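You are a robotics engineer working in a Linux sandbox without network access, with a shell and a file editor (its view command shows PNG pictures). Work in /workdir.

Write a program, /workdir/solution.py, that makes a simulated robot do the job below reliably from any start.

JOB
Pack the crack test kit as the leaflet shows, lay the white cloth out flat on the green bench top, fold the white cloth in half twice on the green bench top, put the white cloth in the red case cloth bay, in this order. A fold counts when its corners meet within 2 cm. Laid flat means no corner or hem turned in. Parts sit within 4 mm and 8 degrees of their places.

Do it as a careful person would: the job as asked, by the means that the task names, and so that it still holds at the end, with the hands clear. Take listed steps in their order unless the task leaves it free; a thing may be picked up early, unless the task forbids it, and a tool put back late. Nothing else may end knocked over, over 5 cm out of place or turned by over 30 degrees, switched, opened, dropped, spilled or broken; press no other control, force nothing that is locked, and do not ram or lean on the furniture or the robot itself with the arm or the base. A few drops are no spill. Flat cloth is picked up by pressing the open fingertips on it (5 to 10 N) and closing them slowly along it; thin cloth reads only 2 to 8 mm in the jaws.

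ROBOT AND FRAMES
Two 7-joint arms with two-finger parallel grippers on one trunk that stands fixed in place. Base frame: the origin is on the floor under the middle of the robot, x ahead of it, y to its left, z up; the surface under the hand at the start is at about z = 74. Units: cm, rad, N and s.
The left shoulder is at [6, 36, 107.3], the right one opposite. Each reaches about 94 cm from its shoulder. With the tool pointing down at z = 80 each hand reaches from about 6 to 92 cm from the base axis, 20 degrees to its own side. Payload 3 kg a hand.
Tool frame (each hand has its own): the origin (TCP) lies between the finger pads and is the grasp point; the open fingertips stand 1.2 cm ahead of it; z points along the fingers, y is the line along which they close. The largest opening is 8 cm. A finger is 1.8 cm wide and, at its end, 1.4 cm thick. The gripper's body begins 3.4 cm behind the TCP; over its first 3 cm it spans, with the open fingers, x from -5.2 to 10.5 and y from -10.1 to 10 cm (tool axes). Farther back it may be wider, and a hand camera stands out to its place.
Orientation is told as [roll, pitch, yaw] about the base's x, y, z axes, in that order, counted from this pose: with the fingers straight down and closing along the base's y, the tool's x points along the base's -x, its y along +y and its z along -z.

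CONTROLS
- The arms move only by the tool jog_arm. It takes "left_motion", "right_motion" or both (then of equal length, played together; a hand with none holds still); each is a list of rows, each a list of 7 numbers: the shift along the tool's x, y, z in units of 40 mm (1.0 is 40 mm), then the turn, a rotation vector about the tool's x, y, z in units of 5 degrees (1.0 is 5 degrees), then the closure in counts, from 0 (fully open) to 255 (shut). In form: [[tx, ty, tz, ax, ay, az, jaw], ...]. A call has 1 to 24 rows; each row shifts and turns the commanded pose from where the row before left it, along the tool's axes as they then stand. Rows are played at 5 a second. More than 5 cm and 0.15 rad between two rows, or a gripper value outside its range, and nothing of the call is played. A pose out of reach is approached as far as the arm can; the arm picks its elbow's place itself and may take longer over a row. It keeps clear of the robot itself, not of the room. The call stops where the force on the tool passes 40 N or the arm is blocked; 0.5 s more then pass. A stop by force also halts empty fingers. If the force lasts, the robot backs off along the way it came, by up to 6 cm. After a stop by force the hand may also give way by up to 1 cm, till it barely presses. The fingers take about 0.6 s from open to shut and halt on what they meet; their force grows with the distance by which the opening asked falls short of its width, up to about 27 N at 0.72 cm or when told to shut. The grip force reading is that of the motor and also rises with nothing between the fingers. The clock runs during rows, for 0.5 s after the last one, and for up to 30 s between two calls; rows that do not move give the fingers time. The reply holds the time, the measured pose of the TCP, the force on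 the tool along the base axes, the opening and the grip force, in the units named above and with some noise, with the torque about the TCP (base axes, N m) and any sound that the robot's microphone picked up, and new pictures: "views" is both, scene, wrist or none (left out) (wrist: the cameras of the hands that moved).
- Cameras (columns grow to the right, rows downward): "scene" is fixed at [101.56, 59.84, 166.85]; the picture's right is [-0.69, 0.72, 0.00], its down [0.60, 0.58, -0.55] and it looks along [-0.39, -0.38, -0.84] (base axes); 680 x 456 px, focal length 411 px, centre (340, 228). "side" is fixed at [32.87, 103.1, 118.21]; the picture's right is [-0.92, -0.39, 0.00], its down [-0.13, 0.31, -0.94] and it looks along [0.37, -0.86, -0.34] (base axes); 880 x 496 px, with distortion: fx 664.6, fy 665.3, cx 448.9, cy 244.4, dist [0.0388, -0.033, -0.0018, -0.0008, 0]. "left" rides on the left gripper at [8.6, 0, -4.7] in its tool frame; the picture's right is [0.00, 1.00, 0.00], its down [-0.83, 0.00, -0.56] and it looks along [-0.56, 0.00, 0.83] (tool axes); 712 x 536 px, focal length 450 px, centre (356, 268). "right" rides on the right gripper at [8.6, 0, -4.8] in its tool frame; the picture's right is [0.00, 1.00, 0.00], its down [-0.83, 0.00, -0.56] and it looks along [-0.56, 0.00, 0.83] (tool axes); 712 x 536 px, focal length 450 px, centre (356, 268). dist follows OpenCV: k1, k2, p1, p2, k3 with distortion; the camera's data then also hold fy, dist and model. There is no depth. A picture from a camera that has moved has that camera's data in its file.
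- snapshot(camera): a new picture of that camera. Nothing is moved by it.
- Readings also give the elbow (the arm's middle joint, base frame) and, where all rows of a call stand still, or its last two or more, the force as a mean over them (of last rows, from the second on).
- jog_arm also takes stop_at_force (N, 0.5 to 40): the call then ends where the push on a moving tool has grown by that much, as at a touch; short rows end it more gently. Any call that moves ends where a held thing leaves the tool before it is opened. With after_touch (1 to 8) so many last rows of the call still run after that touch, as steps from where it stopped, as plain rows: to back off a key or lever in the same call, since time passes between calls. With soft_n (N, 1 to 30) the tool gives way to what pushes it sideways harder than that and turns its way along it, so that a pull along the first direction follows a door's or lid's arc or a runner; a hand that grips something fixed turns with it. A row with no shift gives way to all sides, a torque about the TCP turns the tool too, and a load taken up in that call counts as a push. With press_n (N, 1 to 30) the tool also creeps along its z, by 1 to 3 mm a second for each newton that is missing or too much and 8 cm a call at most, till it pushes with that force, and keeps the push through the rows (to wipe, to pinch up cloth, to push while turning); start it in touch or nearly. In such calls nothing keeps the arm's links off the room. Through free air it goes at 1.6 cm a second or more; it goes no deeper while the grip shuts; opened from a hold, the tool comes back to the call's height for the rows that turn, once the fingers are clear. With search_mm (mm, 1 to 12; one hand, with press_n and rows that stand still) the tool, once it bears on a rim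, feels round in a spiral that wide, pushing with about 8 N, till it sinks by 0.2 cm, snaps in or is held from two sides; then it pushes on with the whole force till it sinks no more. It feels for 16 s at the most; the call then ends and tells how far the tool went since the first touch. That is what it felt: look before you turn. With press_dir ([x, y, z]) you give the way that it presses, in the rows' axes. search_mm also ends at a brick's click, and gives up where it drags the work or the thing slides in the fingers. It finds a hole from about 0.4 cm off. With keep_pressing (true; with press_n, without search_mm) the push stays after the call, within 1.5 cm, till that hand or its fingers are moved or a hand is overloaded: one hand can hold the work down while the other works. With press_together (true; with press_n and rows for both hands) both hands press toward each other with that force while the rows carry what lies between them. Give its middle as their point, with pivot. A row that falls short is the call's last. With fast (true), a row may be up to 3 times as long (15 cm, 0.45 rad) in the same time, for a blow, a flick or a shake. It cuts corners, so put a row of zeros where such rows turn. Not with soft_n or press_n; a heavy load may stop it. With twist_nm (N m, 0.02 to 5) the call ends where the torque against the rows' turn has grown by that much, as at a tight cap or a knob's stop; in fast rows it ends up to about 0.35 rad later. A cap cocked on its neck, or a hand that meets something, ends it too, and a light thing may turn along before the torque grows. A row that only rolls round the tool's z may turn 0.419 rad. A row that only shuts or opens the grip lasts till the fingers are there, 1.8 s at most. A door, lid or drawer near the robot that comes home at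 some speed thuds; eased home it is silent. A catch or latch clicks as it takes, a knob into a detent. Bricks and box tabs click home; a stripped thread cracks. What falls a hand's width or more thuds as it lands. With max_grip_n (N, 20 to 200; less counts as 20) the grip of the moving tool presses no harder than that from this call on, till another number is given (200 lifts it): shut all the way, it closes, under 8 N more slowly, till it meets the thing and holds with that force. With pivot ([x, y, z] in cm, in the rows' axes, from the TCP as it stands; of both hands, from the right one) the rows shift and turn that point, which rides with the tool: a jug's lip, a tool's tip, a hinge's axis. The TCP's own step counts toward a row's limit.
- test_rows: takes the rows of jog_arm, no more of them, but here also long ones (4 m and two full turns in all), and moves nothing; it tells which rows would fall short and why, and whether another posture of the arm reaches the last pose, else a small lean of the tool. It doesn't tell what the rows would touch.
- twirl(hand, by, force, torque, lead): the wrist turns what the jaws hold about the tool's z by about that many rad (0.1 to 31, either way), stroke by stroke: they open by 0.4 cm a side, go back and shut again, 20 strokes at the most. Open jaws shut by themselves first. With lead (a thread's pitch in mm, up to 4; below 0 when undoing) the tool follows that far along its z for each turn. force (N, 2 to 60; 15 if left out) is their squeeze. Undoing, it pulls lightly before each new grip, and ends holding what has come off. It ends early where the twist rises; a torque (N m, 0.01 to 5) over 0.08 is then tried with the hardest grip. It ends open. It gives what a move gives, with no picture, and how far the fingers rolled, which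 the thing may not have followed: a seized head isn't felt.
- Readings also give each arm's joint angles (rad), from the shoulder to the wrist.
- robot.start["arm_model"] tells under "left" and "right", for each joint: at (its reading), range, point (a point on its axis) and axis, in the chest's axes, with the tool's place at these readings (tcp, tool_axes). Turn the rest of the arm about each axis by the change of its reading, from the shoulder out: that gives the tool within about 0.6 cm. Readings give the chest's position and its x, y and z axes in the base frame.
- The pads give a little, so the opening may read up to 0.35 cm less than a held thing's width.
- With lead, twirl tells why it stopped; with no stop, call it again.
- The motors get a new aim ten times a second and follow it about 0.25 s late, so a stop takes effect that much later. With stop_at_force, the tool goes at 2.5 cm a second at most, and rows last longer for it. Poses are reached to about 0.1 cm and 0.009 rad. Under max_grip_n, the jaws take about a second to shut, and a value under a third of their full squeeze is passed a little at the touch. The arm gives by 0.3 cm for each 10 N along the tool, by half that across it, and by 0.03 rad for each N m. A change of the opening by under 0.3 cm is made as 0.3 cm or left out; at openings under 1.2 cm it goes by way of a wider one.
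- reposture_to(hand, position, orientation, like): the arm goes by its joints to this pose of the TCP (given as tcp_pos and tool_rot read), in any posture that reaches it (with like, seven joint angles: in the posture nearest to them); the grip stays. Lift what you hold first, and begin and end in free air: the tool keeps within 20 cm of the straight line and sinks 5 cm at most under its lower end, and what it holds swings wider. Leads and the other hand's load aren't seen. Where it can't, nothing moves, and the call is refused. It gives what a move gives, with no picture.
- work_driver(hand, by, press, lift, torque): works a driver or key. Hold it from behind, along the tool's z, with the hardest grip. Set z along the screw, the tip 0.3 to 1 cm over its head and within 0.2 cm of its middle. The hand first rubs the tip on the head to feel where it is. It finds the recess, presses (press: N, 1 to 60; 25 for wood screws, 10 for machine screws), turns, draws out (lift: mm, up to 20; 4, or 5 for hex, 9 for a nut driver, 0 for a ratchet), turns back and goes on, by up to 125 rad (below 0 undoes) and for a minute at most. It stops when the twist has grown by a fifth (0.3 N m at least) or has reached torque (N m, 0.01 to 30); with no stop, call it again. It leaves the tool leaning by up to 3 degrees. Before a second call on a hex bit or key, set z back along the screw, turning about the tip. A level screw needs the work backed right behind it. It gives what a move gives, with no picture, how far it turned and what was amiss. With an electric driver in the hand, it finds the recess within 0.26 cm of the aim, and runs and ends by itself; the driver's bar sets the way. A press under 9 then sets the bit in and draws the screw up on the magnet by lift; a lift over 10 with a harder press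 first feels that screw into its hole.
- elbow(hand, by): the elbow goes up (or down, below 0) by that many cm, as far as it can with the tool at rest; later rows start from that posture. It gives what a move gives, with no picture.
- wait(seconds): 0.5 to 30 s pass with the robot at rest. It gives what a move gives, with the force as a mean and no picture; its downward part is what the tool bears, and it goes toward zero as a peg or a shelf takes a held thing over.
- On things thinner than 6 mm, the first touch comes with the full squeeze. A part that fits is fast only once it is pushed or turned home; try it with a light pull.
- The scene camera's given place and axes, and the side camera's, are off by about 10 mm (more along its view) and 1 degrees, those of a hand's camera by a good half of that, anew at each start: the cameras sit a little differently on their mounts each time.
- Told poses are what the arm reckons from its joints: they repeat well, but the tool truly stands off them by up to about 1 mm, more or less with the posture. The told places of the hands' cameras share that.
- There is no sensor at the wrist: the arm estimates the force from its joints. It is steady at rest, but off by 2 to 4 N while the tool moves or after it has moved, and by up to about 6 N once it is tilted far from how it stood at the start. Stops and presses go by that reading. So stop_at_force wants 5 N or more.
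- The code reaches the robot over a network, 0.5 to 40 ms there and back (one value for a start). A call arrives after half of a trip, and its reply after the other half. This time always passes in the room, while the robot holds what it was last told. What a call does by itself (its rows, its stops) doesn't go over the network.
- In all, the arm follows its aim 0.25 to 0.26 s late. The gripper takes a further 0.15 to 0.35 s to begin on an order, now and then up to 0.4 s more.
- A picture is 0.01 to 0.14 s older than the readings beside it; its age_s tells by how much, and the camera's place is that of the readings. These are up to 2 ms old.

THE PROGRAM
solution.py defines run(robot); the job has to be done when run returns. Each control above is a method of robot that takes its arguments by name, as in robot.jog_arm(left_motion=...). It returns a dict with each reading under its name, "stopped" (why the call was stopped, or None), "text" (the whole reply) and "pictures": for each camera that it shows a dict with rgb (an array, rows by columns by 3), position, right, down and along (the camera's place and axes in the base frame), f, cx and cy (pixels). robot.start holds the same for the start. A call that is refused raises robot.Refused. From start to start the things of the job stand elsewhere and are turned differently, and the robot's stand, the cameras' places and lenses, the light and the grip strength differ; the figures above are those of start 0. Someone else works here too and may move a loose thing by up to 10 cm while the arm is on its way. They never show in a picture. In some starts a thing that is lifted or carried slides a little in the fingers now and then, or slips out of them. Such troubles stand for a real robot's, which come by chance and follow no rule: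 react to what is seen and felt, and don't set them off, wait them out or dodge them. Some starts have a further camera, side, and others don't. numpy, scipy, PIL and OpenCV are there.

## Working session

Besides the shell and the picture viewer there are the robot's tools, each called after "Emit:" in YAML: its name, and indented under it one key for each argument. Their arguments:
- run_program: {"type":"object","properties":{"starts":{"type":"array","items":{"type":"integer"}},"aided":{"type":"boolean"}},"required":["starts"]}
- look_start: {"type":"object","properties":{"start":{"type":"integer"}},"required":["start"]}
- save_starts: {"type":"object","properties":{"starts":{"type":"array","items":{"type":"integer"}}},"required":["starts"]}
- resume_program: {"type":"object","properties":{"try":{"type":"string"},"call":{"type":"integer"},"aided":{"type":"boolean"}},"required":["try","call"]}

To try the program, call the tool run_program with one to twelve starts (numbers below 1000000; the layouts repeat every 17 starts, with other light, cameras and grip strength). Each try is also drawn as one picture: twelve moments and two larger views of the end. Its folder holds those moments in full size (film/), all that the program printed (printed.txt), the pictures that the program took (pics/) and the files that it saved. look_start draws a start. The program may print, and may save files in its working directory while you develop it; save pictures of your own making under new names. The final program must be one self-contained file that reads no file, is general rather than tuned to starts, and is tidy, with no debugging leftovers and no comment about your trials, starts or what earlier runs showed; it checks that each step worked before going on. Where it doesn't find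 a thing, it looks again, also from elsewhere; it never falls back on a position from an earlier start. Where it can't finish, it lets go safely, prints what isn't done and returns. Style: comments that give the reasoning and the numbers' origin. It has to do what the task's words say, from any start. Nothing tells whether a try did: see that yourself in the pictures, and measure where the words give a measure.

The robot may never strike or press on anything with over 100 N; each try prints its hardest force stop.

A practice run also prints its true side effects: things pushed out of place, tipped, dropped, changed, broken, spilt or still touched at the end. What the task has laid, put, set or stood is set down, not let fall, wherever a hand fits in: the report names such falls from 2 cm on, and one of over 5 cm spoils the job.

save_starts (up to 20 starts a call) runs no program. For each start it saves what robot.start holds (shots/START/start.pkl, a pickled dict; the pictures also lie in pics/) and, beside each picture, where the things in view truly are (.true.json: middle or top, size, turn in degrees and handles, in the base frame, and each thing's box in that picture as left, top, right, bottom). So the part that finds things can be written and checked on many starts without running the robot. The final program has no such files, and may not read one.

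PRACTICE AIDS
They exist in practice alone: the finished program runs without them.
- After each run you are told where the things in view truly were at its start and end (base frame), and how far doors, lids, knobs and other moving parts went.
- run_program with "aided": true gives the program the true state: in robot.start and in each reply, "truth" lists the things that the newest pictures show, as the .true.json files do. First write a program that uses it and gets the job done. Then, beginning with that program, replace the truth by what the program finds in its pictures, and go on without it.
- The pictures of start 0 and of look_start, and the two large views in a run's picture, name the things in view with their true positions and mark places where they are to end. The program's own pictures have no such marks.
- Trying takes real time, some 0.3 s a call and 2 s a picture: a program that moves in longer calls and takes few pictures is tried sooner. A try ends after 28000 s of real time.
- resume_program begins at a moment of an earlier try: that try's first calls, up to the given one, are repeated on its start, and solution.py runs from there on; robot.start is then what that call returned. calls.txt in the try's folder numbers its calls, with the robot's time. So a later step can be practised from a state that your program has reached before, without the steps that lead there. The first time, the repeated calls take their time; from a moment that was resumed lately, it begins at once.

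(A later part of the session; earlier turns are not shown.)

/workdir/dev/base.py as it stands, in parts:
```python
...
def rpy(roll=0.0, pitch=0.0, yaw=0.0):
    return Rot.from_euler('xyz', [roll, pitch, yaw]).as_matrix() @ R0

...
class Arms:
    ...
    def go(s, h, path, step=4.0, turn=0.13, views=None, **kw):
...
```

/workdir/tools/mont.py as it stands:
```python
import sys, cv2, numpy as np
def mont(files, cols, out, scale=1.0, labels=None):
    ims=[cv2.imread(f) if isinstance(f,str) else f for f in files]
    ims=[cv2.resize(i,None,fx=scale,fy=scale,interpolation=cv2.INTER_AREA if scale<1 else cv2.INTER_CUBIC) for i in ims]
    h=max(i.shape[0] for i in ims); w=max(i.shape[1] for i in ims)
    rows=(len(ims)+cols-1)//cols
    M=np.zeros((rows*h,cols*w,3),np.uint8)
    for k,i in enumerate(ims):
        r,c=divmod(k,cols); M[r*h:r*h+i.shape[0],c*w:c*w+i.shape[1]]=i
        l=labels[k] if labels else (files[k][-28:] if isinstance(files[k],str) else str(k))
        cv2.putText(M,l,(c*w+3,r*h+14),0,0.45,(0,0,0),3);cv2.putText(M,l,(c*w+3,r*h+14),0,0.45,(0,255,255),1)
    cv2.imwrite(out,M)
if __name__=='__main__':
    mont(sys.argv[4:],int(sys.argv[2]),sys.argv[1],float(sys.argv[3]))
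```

Emit:
run_program:
  starts: [2]
  aided: true

```text
start 2: the program ran to its end; ended at 20 s after 13 calls; force stops 0; side effects: none; picture: runs/002_start2/film.png
truly, at the start (base frame, cm): blue cleaner can middle [62.7, -0.9, 81.5], turned 39.0 degrees; red dye can middle [53.6, 5.8, 81.5], turned -50.0 degrees; white developer can middle [44.2, 0.7, 81.5], turned -156.0 degrees; inspection torch middle [71.4, 9.2, 79.6], turned 99.0 degrees; stand magnifier middle [55.2, -7.4, 76.3], turned -77.0 degrees; brass block brush middle [42.8, -10.8, 76.0], turned -20.0 degrees; white cloth middle [60.1, -25.0, 74.6], its own corners [[48.9, -22.8, 74.2], [40.4, -38.3, 74.1], [73.2, -30.1, 74.1], [80.2, -10.2, 74.1]], 54% lying open; green bench top top [65.5, 0.0, 74.0], turned -90.0 degrees; red case cloth bay top [50.9, 33.8, 74.4], turned -90.0 degrees; red case middle [55.5, 30.0, 76.4], turned -90.0 degrees; test kit leaflet middle [86.1, 32.7, 87.3], turned -89.0 degrees
truly, at the end (base frame, cm): blue cleaner can middle [62.7, -0.9, 81.5], turned 39.0 degrees; red dye can middle [53.6, 5.8, 81.5], turned -50.0 degrees; white developer can middle [44.2, 0.7, 81.5], turned -156.0 degrees; inspection torch middle [71.4, 9.2, 79.6], turned 99.0 degrees; stand magnifier middle [55.2, -7.4, 76.3], turned -77.0 degrees; brass block brush middle [42.8, -10.8, 76.0], turned -20.0 degrees; white cloth middle [60.1, -25.0, 74.6], its own corners [[48.9, -22.8, 74.2], [40.4, -38.3, 74.1], [73.2, -30.1, 74.1], [80.2, -10.2, 74.1]], 54% lying open; green bench top top [65.5, 0.0, 74.0], turned -90.0 degrees; red case cloth bay top [50.9, 33.8, 74.4], turned -90.0 degrees; red case middle [55.5, 30.0, 76.4], turned -90.0 degrees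; test kit leaflet middle [86.1, 32.7, 87.3], turned -89.0 degrees
01, 109.84] [-0.01, 0.0, -0.003] [53.29, -28.83, 100.33] [0.0, 0.0, 0.0] None
cloth 13.4 [50.02, 29.99, 109.94] [-0.007, -0.002, -0.004] [59.98, -25.98, 110.0] [-0.003, 0.586, -0.002] None
cloth 15.0 [49.99, 29.94, 109.89] [-0.007, 0.0, -0.004] [44.96, -26.05, 110.06] [0.003, 0.004, -0.004] None
cloth 17.1 [49.97, 29.99, 109.9] [-0.007, -0.002, -0.004] [45.1, -45.01, 85.02] [0.0, -0.003, 0.81] None
cloth 19.8 [50.01, 29.98, 109.88] [-0.007, -0.002, -0.004] [79.99, -50.16, 84.89] [0.007, -0.003, 1.995] None
dict_keys(['stopped', 'text', 'taken', 'truth', 'pictures'])
{'stopped': None, 'text': 'right hand would fall short: row 2 (row 2: the arm is stretched; short by 27.2 cm and 0.0 rad; no clear posture reaches the last pose from here)', 'right hand would fall short': 'row 2 (row 2: the arm is stretched; short by 27.2 cm and 0.0 rad; no clear posture reaches the last pose from here)', 'truth': [{'name': 'blue cleaner can', 'centre': [62.7, -0.9, 81.5], 'size': [5.2, 5.2, 15.0], 'yaw': 39.0, 'tilt': 0, 'foot_top_z': [74.0, 89.0]}, {'name': 'red dye can', 'centre': [53.6, 5.8, 81.5], 'size': [5.2, 5.2, 15.0], 'yaw': -50.0, 'tilt': 0, 'foot_top_z': [74.0, 89.0]}, {'name': 'white developer can', 'centre': [44.2, 0.7, 81.5], 'size': [5.2, 5.2, 15.0], 'yaw': -156.0, 'tilt': 0, 'foot_top_z': [74.0, 89.0]}, {'name': 'inspection torch', 'centre': [71.4, 9.2, 79.6], 'size': [3.2, 3.2, 11.2], 'yaw': 99.0, 'tilt': 0, 'foot_top_z': [74.0, 85.2]}, {'name': 'stand magnifier', 'centre': [55.2, -7.4, 76.3], 'size': [3.7, 3.7, 4.6], 'yaw': -77.0, 'tilt': 0, 'foot_top_z': [74.0, 78.6]}, {'name': 'brass block brush', 'centre': [42.8, -10.8, 76.0], 'size': [2.6, 8.0, 4.0], 'yaw': -20.0, 'tilt': 0, 'foot_top_z': [74.0, 78.0]},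 {'name': 'white cloth', 'centre': [60.1, -25.0, 74.6], 'corners': [[80.2, -10.2, 74.1], [44.5, -18.0, 74.7], [43.4, -41.2, 75.4], [79.8, -21.1, 74.7]], 'top_z': 76.4, 'own_corners': [[48.9, -22.8, 74.2], [40.4, -38.3, 74.1], [73.2, -30.1, 74.1], [80.2, -10.2, 74.1]], 'lies_open': 0.54}, {'name': 'green bench top', 'top': [65.5, 0.0, 74.0], 'size': [138.0, 61.0], 'yaw': -90.0}, {'name': 'red case cloth bay', 'top': [50.9, 33.8, 74.4], 'size': [22.5, 23.0], 'yaw': -90.0}, {'name': 'red case', 'centre': [55.5, 30.0, 76.4], 'size': [31.0, 33.0, 4.8], 'yaw': -90.0, 'tilt': 0, 'foot_top_z': [74.0, 78.8]}, {'name': 'test kit leaflet', 'centre': [86.1, 32.7, 87.3], 'size': [42.0, 19.3, 26.5], 'yaw': -89.0, 'tilt': 0, 'foot_top_z': [74.0, 100.5]}], 'pictures': {}}
```

```bash
cd /workdir; ls -R runs/002_start2; cat runs/002_start2/printed.txt | cut -c1-300; cat runs/002_start2/calls.txt | cut -c1-200; cd runs/002_start2/pics; python3 /workdir/tools/mont.py /workdir/view/a.png 2 1.3 $(ls *left.png | sed -n 2,5p)
```

```text
runs/002_start2:
calls.txt
film
film.png
pics
printed.txt
solution.py

runs/002_start2/film:
00_0s.png
01_0s.png
02_6s.png
03_6s.png
04_6s.png
05_12s.png
06_12s.png
07_17s.png
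08_17s.png
09_17s.png
10_20s.png
11_20s.png

runs/002_start2/pics:
000_left.json
000_left.png
000_right.json
000_right.png
000_scene.json
000_scene.png
000_side.json
000_side.png
001_left.json
001_left.png
002_left.json
002_left.png
003_left.json
003_left.png
004_left.json
004_left.png
006_left.json
006_left.png
007_left.json
007_left.png
010_right.json
010_right.png
011_right.json
011_right.png
012_right.json
012_right.png
014_right.json
014_right.png
015_right.json
015_right.png
leaf 1.4 [61.94, 33.06, 108.03] [0.004, -0.4, 0.0] [53.26, -28.83, 100.35] [0.0, 0.0, 0.0] None
t: 1.4
left_tcp_pos: [61.94, 33.06, 108.03]
left_tool_rot: [0.004, -0.4, 0.0]
left_wrist_force: [-0.1, -1.8, 2.2]
left_moment: [0.14, 0.08, 0.16]
left_width: 8.0
left_grip_force: 0.0
left_joint angles: [0.035, -0.133, 0.019, 2.335, -0.042, 0.539, 0.087]
left_elbow: [10.02, 35.7, 139.69]
right_tcp_pos: [53.26, -28.83, 100.35]
right_tool_rot: [0.0, 0.0, 0.0]
right_wrist_force: [-0.6, -0.9, -0.2]
right_moment: [0.09, 0.04, -0.05]
right_width: 8.0
right_grip_force: 0.0
right_joint angles: [0.072, -0.12, 0.079, 2.396, 0.012, 0.866, 0.141]
right_elbow: [10.29, -35.0, 139.72]
left joints allow a turn about the tool's z of: [3.84, -2.094]
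chest position: [0.0, -0.01, 107.3]
chest axes: [[1.0, 0.0, 0.0001], [0.0, 1.0, 0.0], [-0.0001, 0.0, 1.0]]
leaf 2.7 [68.09, 41.92, 101.92] [-0.007, -0.403, 0.0] [53.25, -28.86, 100.35] [0.0, -0.002, 0.0] None
leaf 4.3 [68.02, 23.99, 101.94] [0.005, -0.396, 0.001] [53.27, -28.83, 100.35] [0.0, 0.0, 0.0] None
leaf 5.6 [68.04, 32.9, 92.08] [-0.007, -0.402, 0.0] [53.27, -28.85, 100.35] [0.0, 0.0, 0.0] None
case 7.9 [54.99, 30.03, 109.94] [0.005, 0.587, 0.003] [53.28, -28.84, 100.35] [0.0, 0.0, 0.0] None
parts 9.8 [54.97, 4.97, 114.94] [0.007, 0.592, 0.005] [53.27, -28.82, 100.37] [0.0, 0.0, 0.0] None
back 11.8 [50.02, 30.01, 109.84] [-0.01, 0.0, -0.003] [53.29, -28.83, 100.33] [0.0, 0.0, 0.0] None
cloth 13.4 [50.02, 29.99, 109.94] [-0.007, -0.002, -0.004] [59.98, -25.98, 110.0] [-0.003, 0.586, -0.002] None
cloth 15.0 [49.99, 29.94, 109.89] [-0.007, 0.0, -0.004] [44.96, -26.05, 110.06] [0.003, 0.004, -0.004] None
cloth 17.1 [49.97, 29.99, 109.9] [-0.007, -0.002, -0.004] [45.1, -45.01, 85.02] [0.0, -0.003, 0.81] None
cloth 19.8 [50.01, 29.98, 109.88] [-0.007, -0.002, -0.004] [79.99, -50.16, 84.89] [0.007, -0.003, 1.995] None
dict_keys(['stopped', 'text', 'taken', 'truth', 'pictures'])
{'stopped': None, 'text': 'right hand would fall short: row 2 (row 2: the arm is stretched; short by 27.2 cm and 0.0 rad; no clear posture reaches the last pose from here)', 'right hand would fall short': 'row 2 (row 2: the arm is stretched; short by 27.2 cm and 0.0 rad; no clear posture reaches the
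1 1.4 s jog_arm
2 2.7 s jog_arm
3 4.3 s jog_arm
4 5.6 s jog_arm
5 7.9 s jog_arm
6 9.8 s jog_arm
7 11.8 s jog_arm
8 13.4 s jog_arm
9 15.0 s jog_arm
10 17.1 s jog_arm
11 19.8 s jog_arm
12 19.9 s snapshot
13 19.9 s test_rows
```

View /workdir/view/a.png

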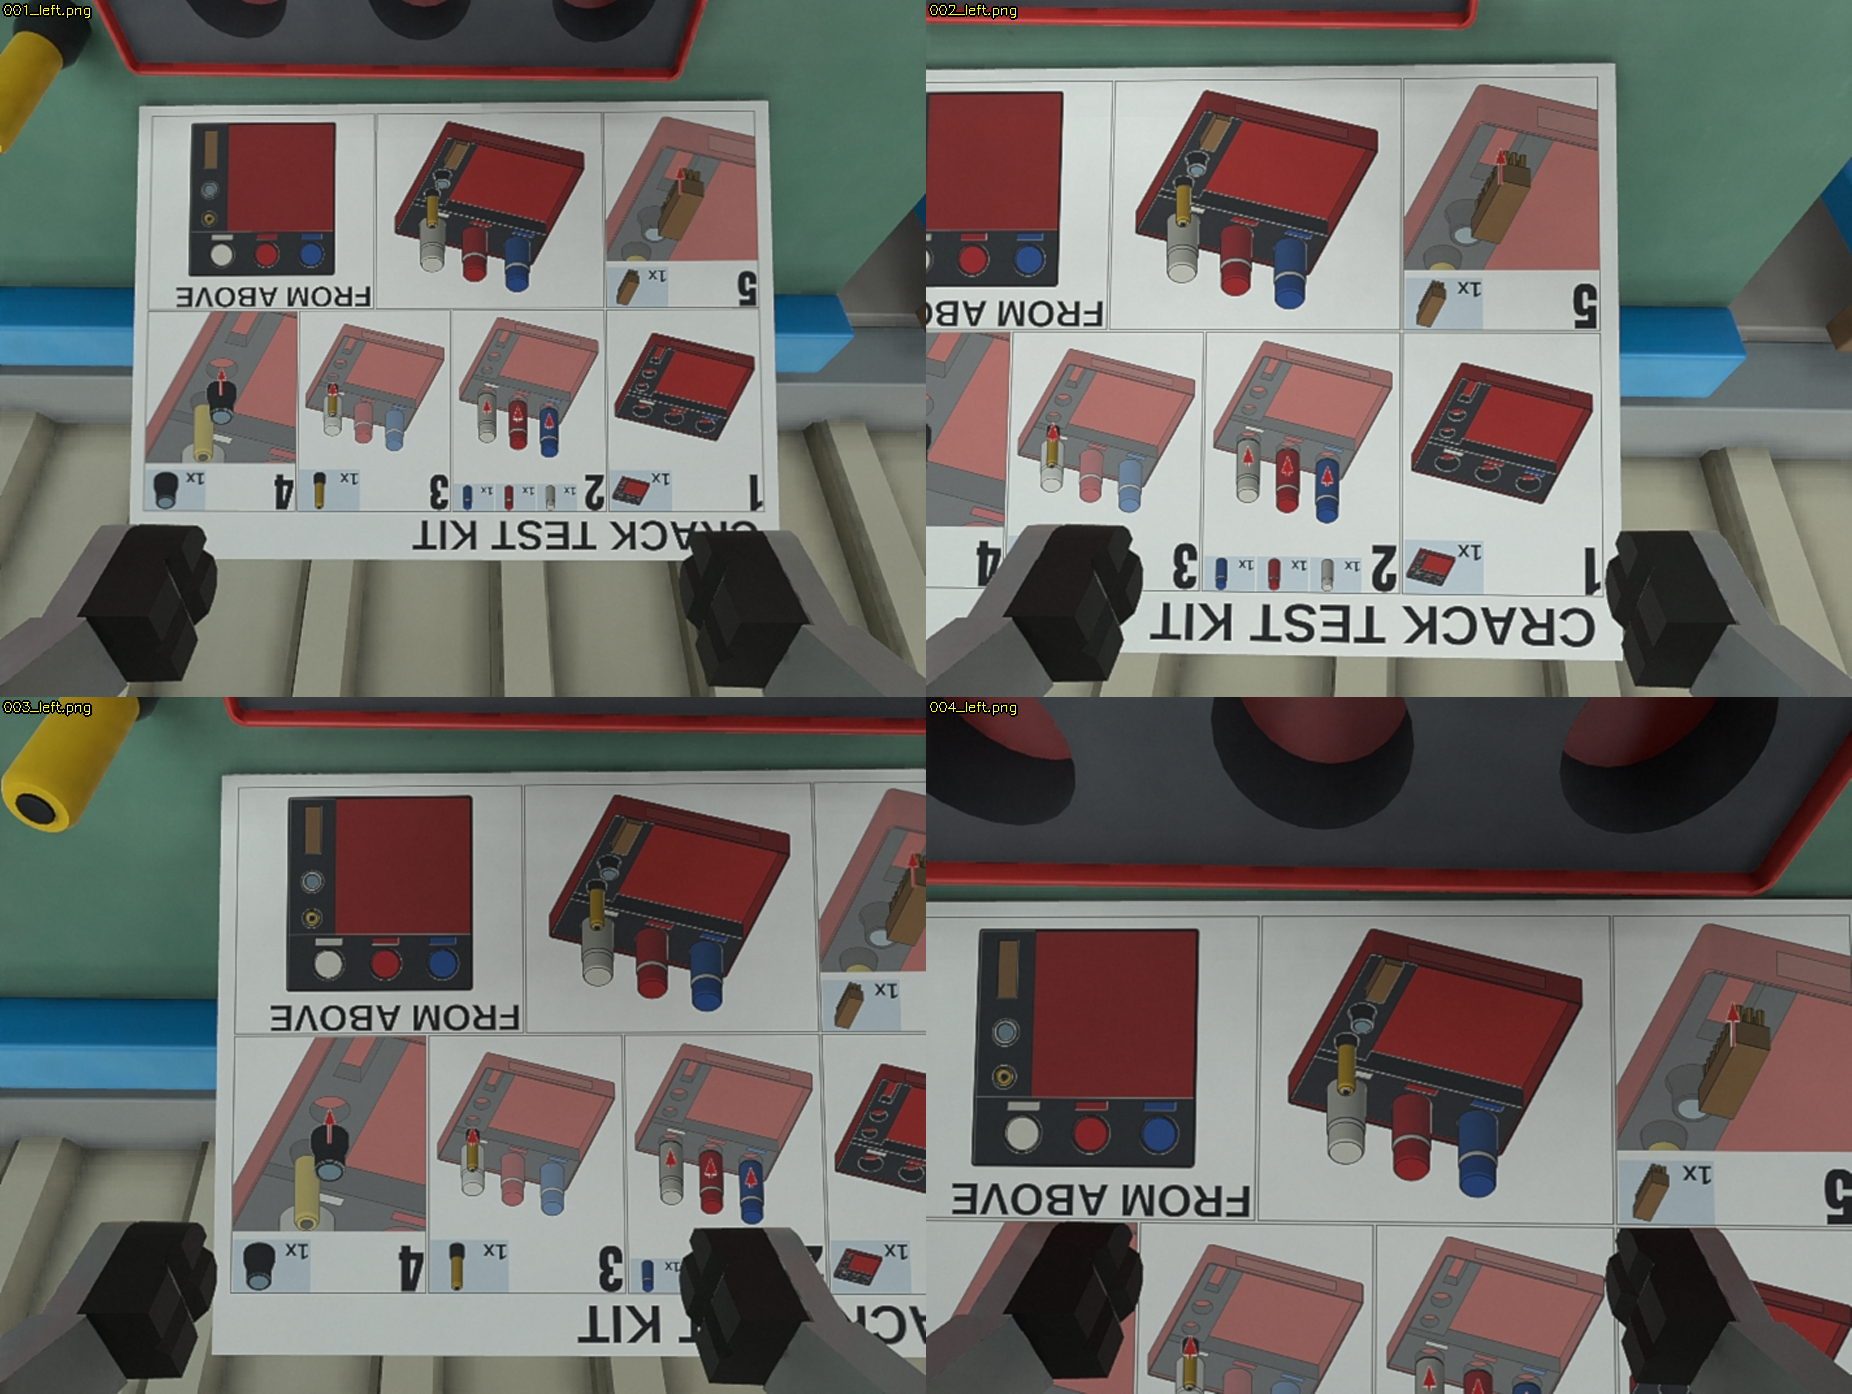

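```bash
cd /workdir/runs/002_start2/pics; python3 /workdir/tools/mont.py /workdir/view/a.png 2 1.2 006_left.png 007_left.png 010_right.png 011_right.png 012_right.png 014_right.png; cat 006_left.json
```

```text
{"position": [50.4, 29.93, 118.67], "right": [-0.002, 1.0, 0.0052], "down": [0.9999, 0.0019, 0.0116], "along": [0.0116, 0.0052, -0.9999], "f": 450.5, "cx": 356.0, "cy": 268.0, "age_s": 0.023}
```

View /workdir/view/a.png

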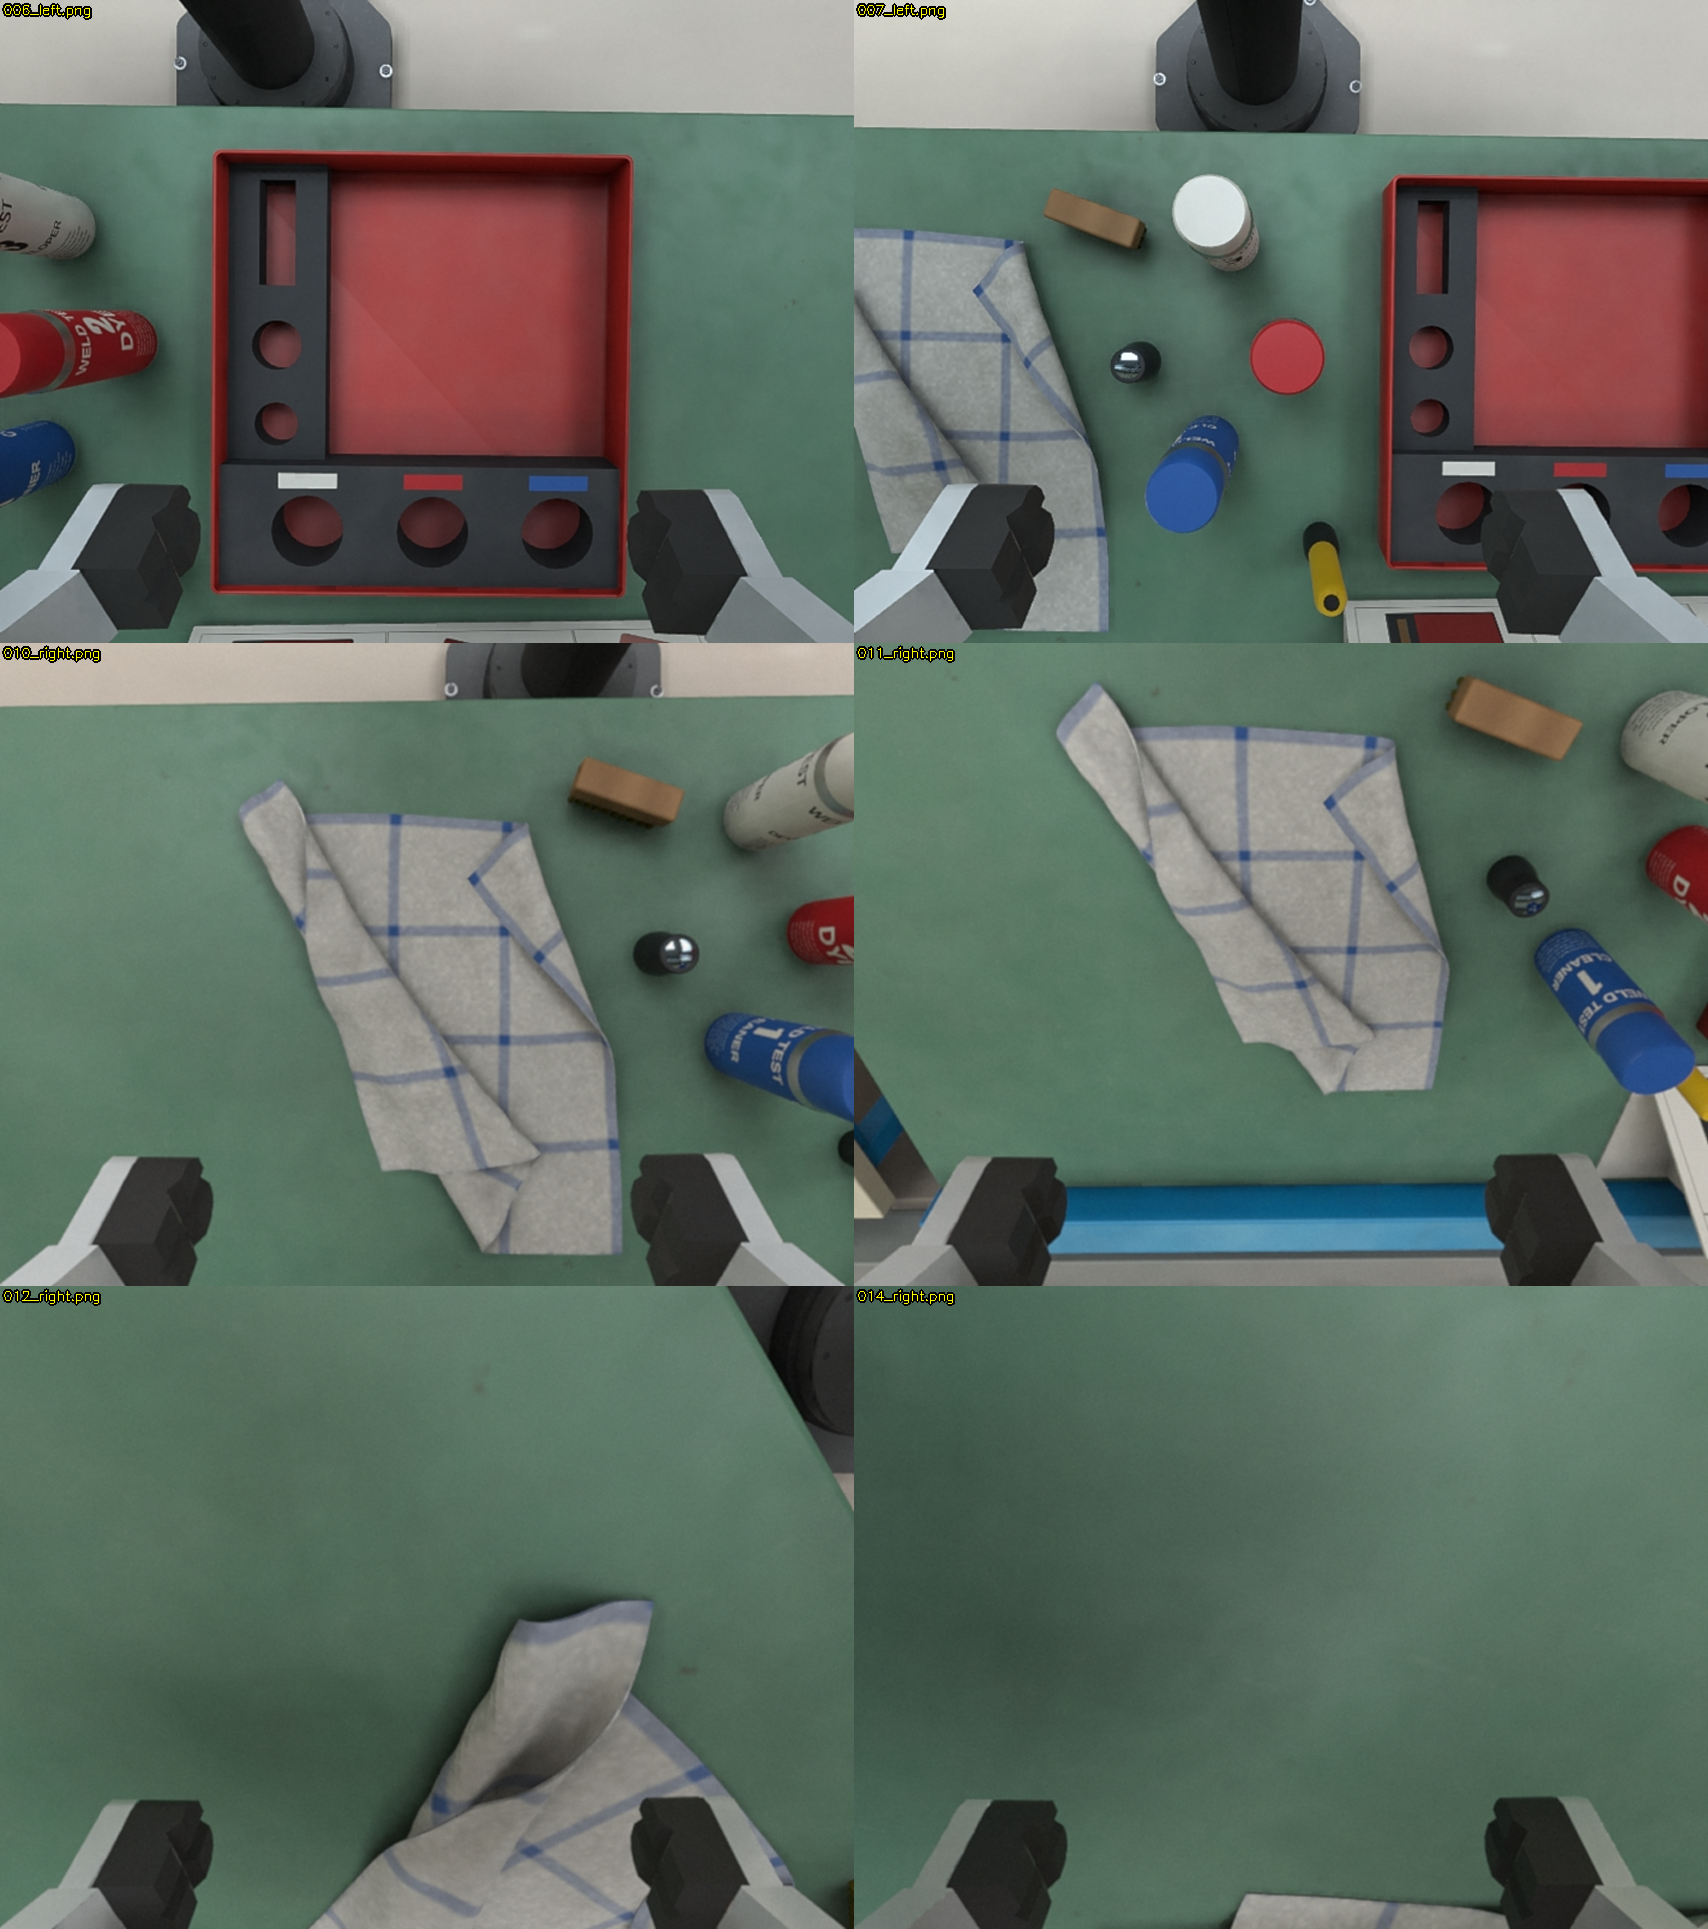

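```bash
cd /workdir; cat dev/base.py > solution.py; cat >> solution.py <<'E'
import pickle
def run(robot):
    A = Arms(robot); S=[]
    def look(h,target,dist,yaw,lean=0.0):
        R=rpy(0,0.59-lean,yaw)
        along=R@np.array([-0.56,0,0.83]); cam=np.array(target)-dist*along
        p=cam-R@np.array([8.6,0,-4.7])
        A.go(h,[(p,R)]); A.go(h,[(p,R),(p,R)],views='wrist')
        l=A.last; print(h,np.round(p,1),l[h+'_tcp_pos'],l[h+'_tool_rot'])
        S.append((h,l[h+'_tcp_pos'],l[h+'_tool_rot'],l['pictures'][h]))
    A.go('right',[([45,-45,110],None)])
    for t,d,y,l in [((58,30,77),42,0,0),((58,30,77),40,0.9,0.1),((58,30,77),40,-0.9,0.1),((58,30,77),40,-1.6,0.3),((62,30,77),38,0,0.6),((60,30,77),38,1.5,0.3),((54,19,77),22,0,0.2),((66,30,77),26,0,0.0),
                    ((55,0,78),36,0,0.1),((55,0,78),36,-0.9,0.5),((71.4,9.2,80),22,-0.2,0.9),((55.2,-7.4,76),26,-0.3,0.1),((42.8,-10.8,76),26,-0.6,0.3)]:
        look('left',t,d,y,l)
    A.go('left',[([45,20,110],rpy())]);A.go('left',[([45,40,110],rpy())])
    for t,d,y,l in [((60,-25,74),42,0,0),((60,-25,74),40,1.0,0.2),((60,-25,74),40,-1.0,0.2),((55,-5,78),38,0.8,0.5)]:
        look('right',t,d,y,l)
    A.go('right',[([50,-28,95],rpy())])
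    for t,d,y,l in [((55.2,-7.4,76.5),20,1.57,1.1),((42.8,-10.8,76),20,1.3,1.1)]:
        look('right',t,d,y,l)
    pickle.dump(S,open('shots.pkl','wb'))
E
```

```text
(no output)
```

Emit:
run_program:
  starts: [2]

```text
start 2: the program ran to its end; ended at 70 s after 42 calls; force stops 0; side effects: none; picture: runs/003_start2/film.png
truly, at the start (base frame, cm): blue cleaner can middle [62.7, -0.9, 81.5], turned 39.0 degrees; red dye can middle [53.6, 5.8, 81.5], turned -50.0 degrees; white developer can middle [44.2, 0.7, 81.5], turned -156.0 degrees; inspection torch middle [71.4, 9.2, 79.6], turned 99.0 degrees; stand magnifier middle [55.2, -7.4, 76.3], turned -77.0 degrees; brass block brush middle [42.8, -10.8, 76.0], turned -20.0 degrees; white cloth middle [60.1, -25.0, 74.6], its own corners [[48.9, -22.8, 74.2], [40.4, -38.3, 74.1], [73.2, -30.1, 74.1], [80.2, -10.2, 74.1]], 54% lying open; green bench top top [65.5, 0.0, 74.0], turned -90.0 degrees; red case cloth bay top [50.9, 33.8, 74.4], turned -90.0 degrees; red case middle [55.5, 30.0, 76.4], turned -90.0 degrees; test kit leaflet middle [86.1, 32.7, 87.3], turned -89.0 degrees
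truly, at the end (base frame, cm): blue cleaner can middle [62.7, -0.9, 81.5], turned 39.0 degrees; red dye can middle [53.6, 5.8, 81.5], turned -50.0 degrees; white developer can middle [44.2, 0.7, 81.5], turned -156.0 degrees; inspection torch middle [71.4, 9.2, 79.6], turned 99.0 degrees; stand magnifier middle [55.2, -7.4, 76.3], turned -77.0 degrees; brass block brush middle [42.8, -10.8, 76.0], turned -20.0 degrees; white cloth middle [60.1, -25.0, 74.6], its own corners [[48.9, -22.8, 74.2], [40.4, -38.3, 74.1], [73.2, -30.1, 74.1], [80.2, -10.2, 74.1]], 54% lying open; green bench top top [65.5, 0.0, 74.0], turned -90.0 degrees; red case cloth bay top [50.9, 33.8, 74.4], turned -90.0 degrees; red case middle [55.5, 30.0, 76.4], turned -90.0 degrees
left [ 62.4  30.  110.4] [62.4, 29.98, 110.39] [0.004, 0.592, 0.002]
left [ 58.8  31.  108.6] [58.74, 30.92, 108.7] [0.002, 0.491, 0.897]
left [ 58.8  29.  108.6] [58.82, 29.05, 108.62] [-0.004, 0.487, -0.906]
left [ 58.1  35.1 108.3] [58.21, 35.08, 108.2] [0.001, 0.29, -1.593]
left [ 49.1  30.  103.7] [49.01, 30.02, 103.77] [0.004, -0.011, -0.005]
left [ 59.7  25.5 106.3] [59.72, 25.63, 106.36] [-0.011, 0.291, 1.494]
left [55.7 19.  91. ] [55.76, 18.98, 90.9] [0.004, 0.389, 0.005]
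left [70.4 30.  94.3] [70.49, 29.93, 94.22] [0.003, 0.593, -0.003]
left [ 56.7   0.  105.7] [56.59, 0.01, 105.68] [-0.004, 0.489, 0.0]
left [ 49.3   7.2 104.1] [49.27, 7.17, 104.09] [0.002, 0.094, -0.895]
left [63.9 10.7 91.8] [63.86, 10.69, 91.84] [-0.002, -0.309, -0.201]
left [57.8 -8.2 93.7] [57.76, -8.27, 93.67] [-0.002, 0.49, -0.302]
left [ 42.1 -10.3  93.9] [42.12, -10.31, 93.87] [-0.002, 0.291, -0.599]
right [ 64.4 -25.  107.4] [64.36, -24.99, 107.36] [0.005, 0.588, 0.003]
right [ 59.  -26.6 105.6] [58.95, -26.57, 105.58] [-0.002, 0.389, 0.998]
right [ 59.  -23.4 105.6] [58.97, -23.46, 105.61] [0.0, 0.384, -0.997]
right [ 47.9 -12.3 105.9] [47.89, -12.38, 105.87] [0.001, 0.089, 0.798]
right [ 55.2 -15.5  85.6] [55.18, -15.47, 85.64] [0.002, -0.51, 1.569]
right [ 40.6 -18.6  85.1] [40.61, -18.54, 85.1] [0.002, -0.511, 1.3]
```

```bash
cd /workdir; ls runs/003_start2; cat > dev/offcal.py <<'E'
import pickle,sys,numpy as np,cv2
sys.path.insert(0,'/workdir/dev'); sys.path.insert(0,'/workdir/tools')
from base import *
from scipy.optimize import least_squares
S=pickle.load(open('/workdir/runs/003_start2/shots.pkl','rb'))
def cam(pic,c):
    C=np.array([pic['right'],pic['down'],pic['along']]).T
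    return pic['position']+C@c[:3], C@Rot.from_rotvec(c[3:]).as_matrix()
def ortho(pic,c,z,x0,x1,y0,y1,k):
    o,C=cam(pic,c)
    X,Y=np.meshgrid(np.arange(x0,x1,1/k),np.arange(y0,y1,1/k),indexing='ij')
    P=(np.stack([X,Y,0*X+z],-1)-o)@C
    return cv2.remap(pic['rgb'],(pic['f']*P[...,0]/P[...,2]+pic['cx']-.5).astype('f4'),(pic['f']*P[...,1]/P[...,2]+pic['cy']-.5).astype('f4'),cv2.INTER_CUBIC)
if __name__=='__main__':
  for h in('left','right'):
    V=[s[3] for s in S if s[0]==h]
    sift=cv2.SIFT_create(contrastThreshold=0.015)
    m=np.full((536,712),255,np.uint8); m[395:,:190]=0; m[395:,515:]=0
    F=[sift.detectAndCompute(cv2.cvtColor(v['rgb'],cv2.COLOR_RGB2GRAY),m) for v in V]
    M=[]
    for i in range(len(V)):
        for j in range(i):
            for a,b in cv2.BFMatcher().knnMatch(F[i][1],F[j][1],k=2):
                if a.distance<0.75*b.distance: M.append((i,j,*F[i][0][a.queryIdx].pt,*F[j][0][a.trainIdx].pt))
    M=np.array(M); I=M[:,0].astype(int);J=M[:,1].astype(int)
    def res(c):
        cs=[cam(v,c) for v in V]; O=np.array([x[0] for x in cs]);C=np.array([x[1] for x in cs])
        def ray(I,uv): 
            d=np.einsum('nij,nj->ni',C[I],np.c_[(uv+0.25-[356,268])/450.5,np.ones(len(I))]); return d/np.linalg.norm(d,axis=1)[:,None]
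        a,b=ray(I,M[:,2:4]),ray(J,M[:,4:6]); n=np.cross(a,b); n/=np.linalg.norm(n,axis=1)[:,None]
        return (n*(O[I]-O[J])).sum(1)
    c=np.zeros(6)
    for fs in(0.5,0.15,0.05): c=least_squares(res,c,loss='cauchy',f_scale=fs,x_scale=[1,1,1,.02,.02,.02]).x
    r=res(c); print(h,len(r),(abs(r)<0.1).sum(),np.median(abs(r)),c[:3],np.degrees(c[3:]))
    np.save(f'/workdir/dev/cal2_{h}.npy',c)
E
python3 dev/offcal.py; python3 - <<'E'
import sys; sys.path.insert(0,'/workdir/dev')
from offcal import *
from mont import mont
mont([S[i][3]['rgb'][...,::-1] for i in (4,6,10,11,17,18)],3,'/workdir/view/a.png',0.9)
E
```

```text
calls.txt
film
film.png
pics
printed.txt
shots.pkl
solution.py
left 3565 1229 1.1449678788642919 [ 0.23891008  0.32140633 -0.04873805] [-0.26623389 -0.07931377 -0.53491195]
right 1269 834 0.04213048632015981 [ 0.21922234 -0.22349443 -0.33212101] [-0.19946652 -0.49770222  0.51735371]
```

View /workdir/view/a.png

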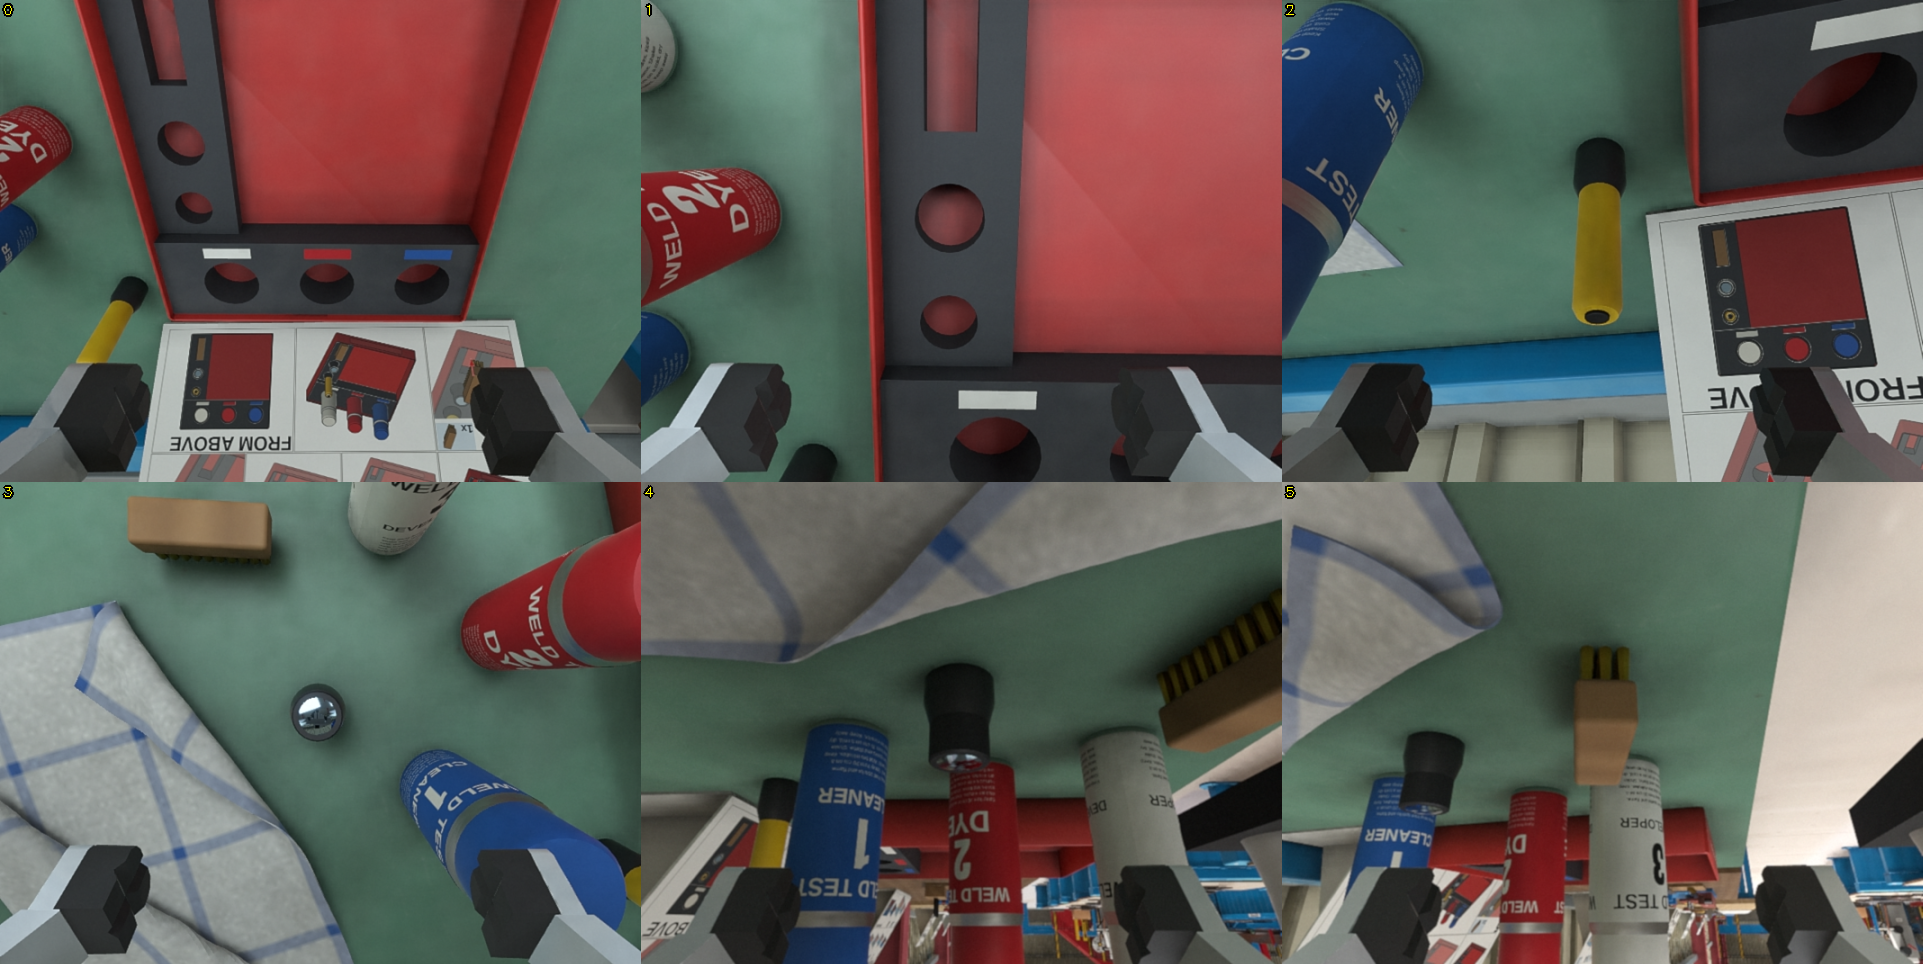

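```bash
cd /workdir; python3 - <<'E'
import sys; sys.path.insert(0,'/workdir/dev')
from offcal import *
from mont import mont
c=np.load('dev/cal2_left.npy')
# heights by agreement of views
def agree(box,zs,idx):
    out=[]
    for z in zs:
        I=np.array([cv2.GaussianBlur(ortho(S[i][3],c,z,*box,12).astype('f4'),(0,0),1) for i in idx]); 
        I=I/I.mean((1,2,3),keepdims=True)
        out.append(I.std(0).mean())
    return zs[int(np.argmin(out))]
zs=np.arange(75,80,0.05)
print('tags',agree((61.8,64,19,41),zs,[0,1,2,3,4,7]))
def grid(im,x0,y0,k,x1,y1):
    im=np.ascontiguousarray(im[...,::-1]); im=(255*(im/255.)**0.6).astype('u1')
    for x in range(int(x0)+1,int(x1)+1):
        cv2.line(im,(0,int((x-x0)*k)),(8,int((x-x0)*k)),(255,255,255)); cv2.putText(im,str(x),(10,int((x-x0)*k)+4),0,.35,(0,255,255))
        for y in range(int(y0)+1,int(y1)+1):
            cv2.circle(im,(int((y-y0)*k),int((x-x0)*k)),1,(0,255,255),-1)
    for y in range(int(y0)+1,int(y1)+1): cv2.putText(im,str(y),(int((y-y0)*k)-7,30),0,.35,(0,255,255))
    return im
ims=[grid(ortho(S[0][3],c,78.0,38,73,13,48,26),38,13,26,73,48), grid(ortho(S[6][3],c,76.4,38,73,13,30,26),38,13,26,73,30)]
cv2.imwrite('view/a.png',np.hstack(ims))
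E
```

```text
tags 77.99999999999983
```

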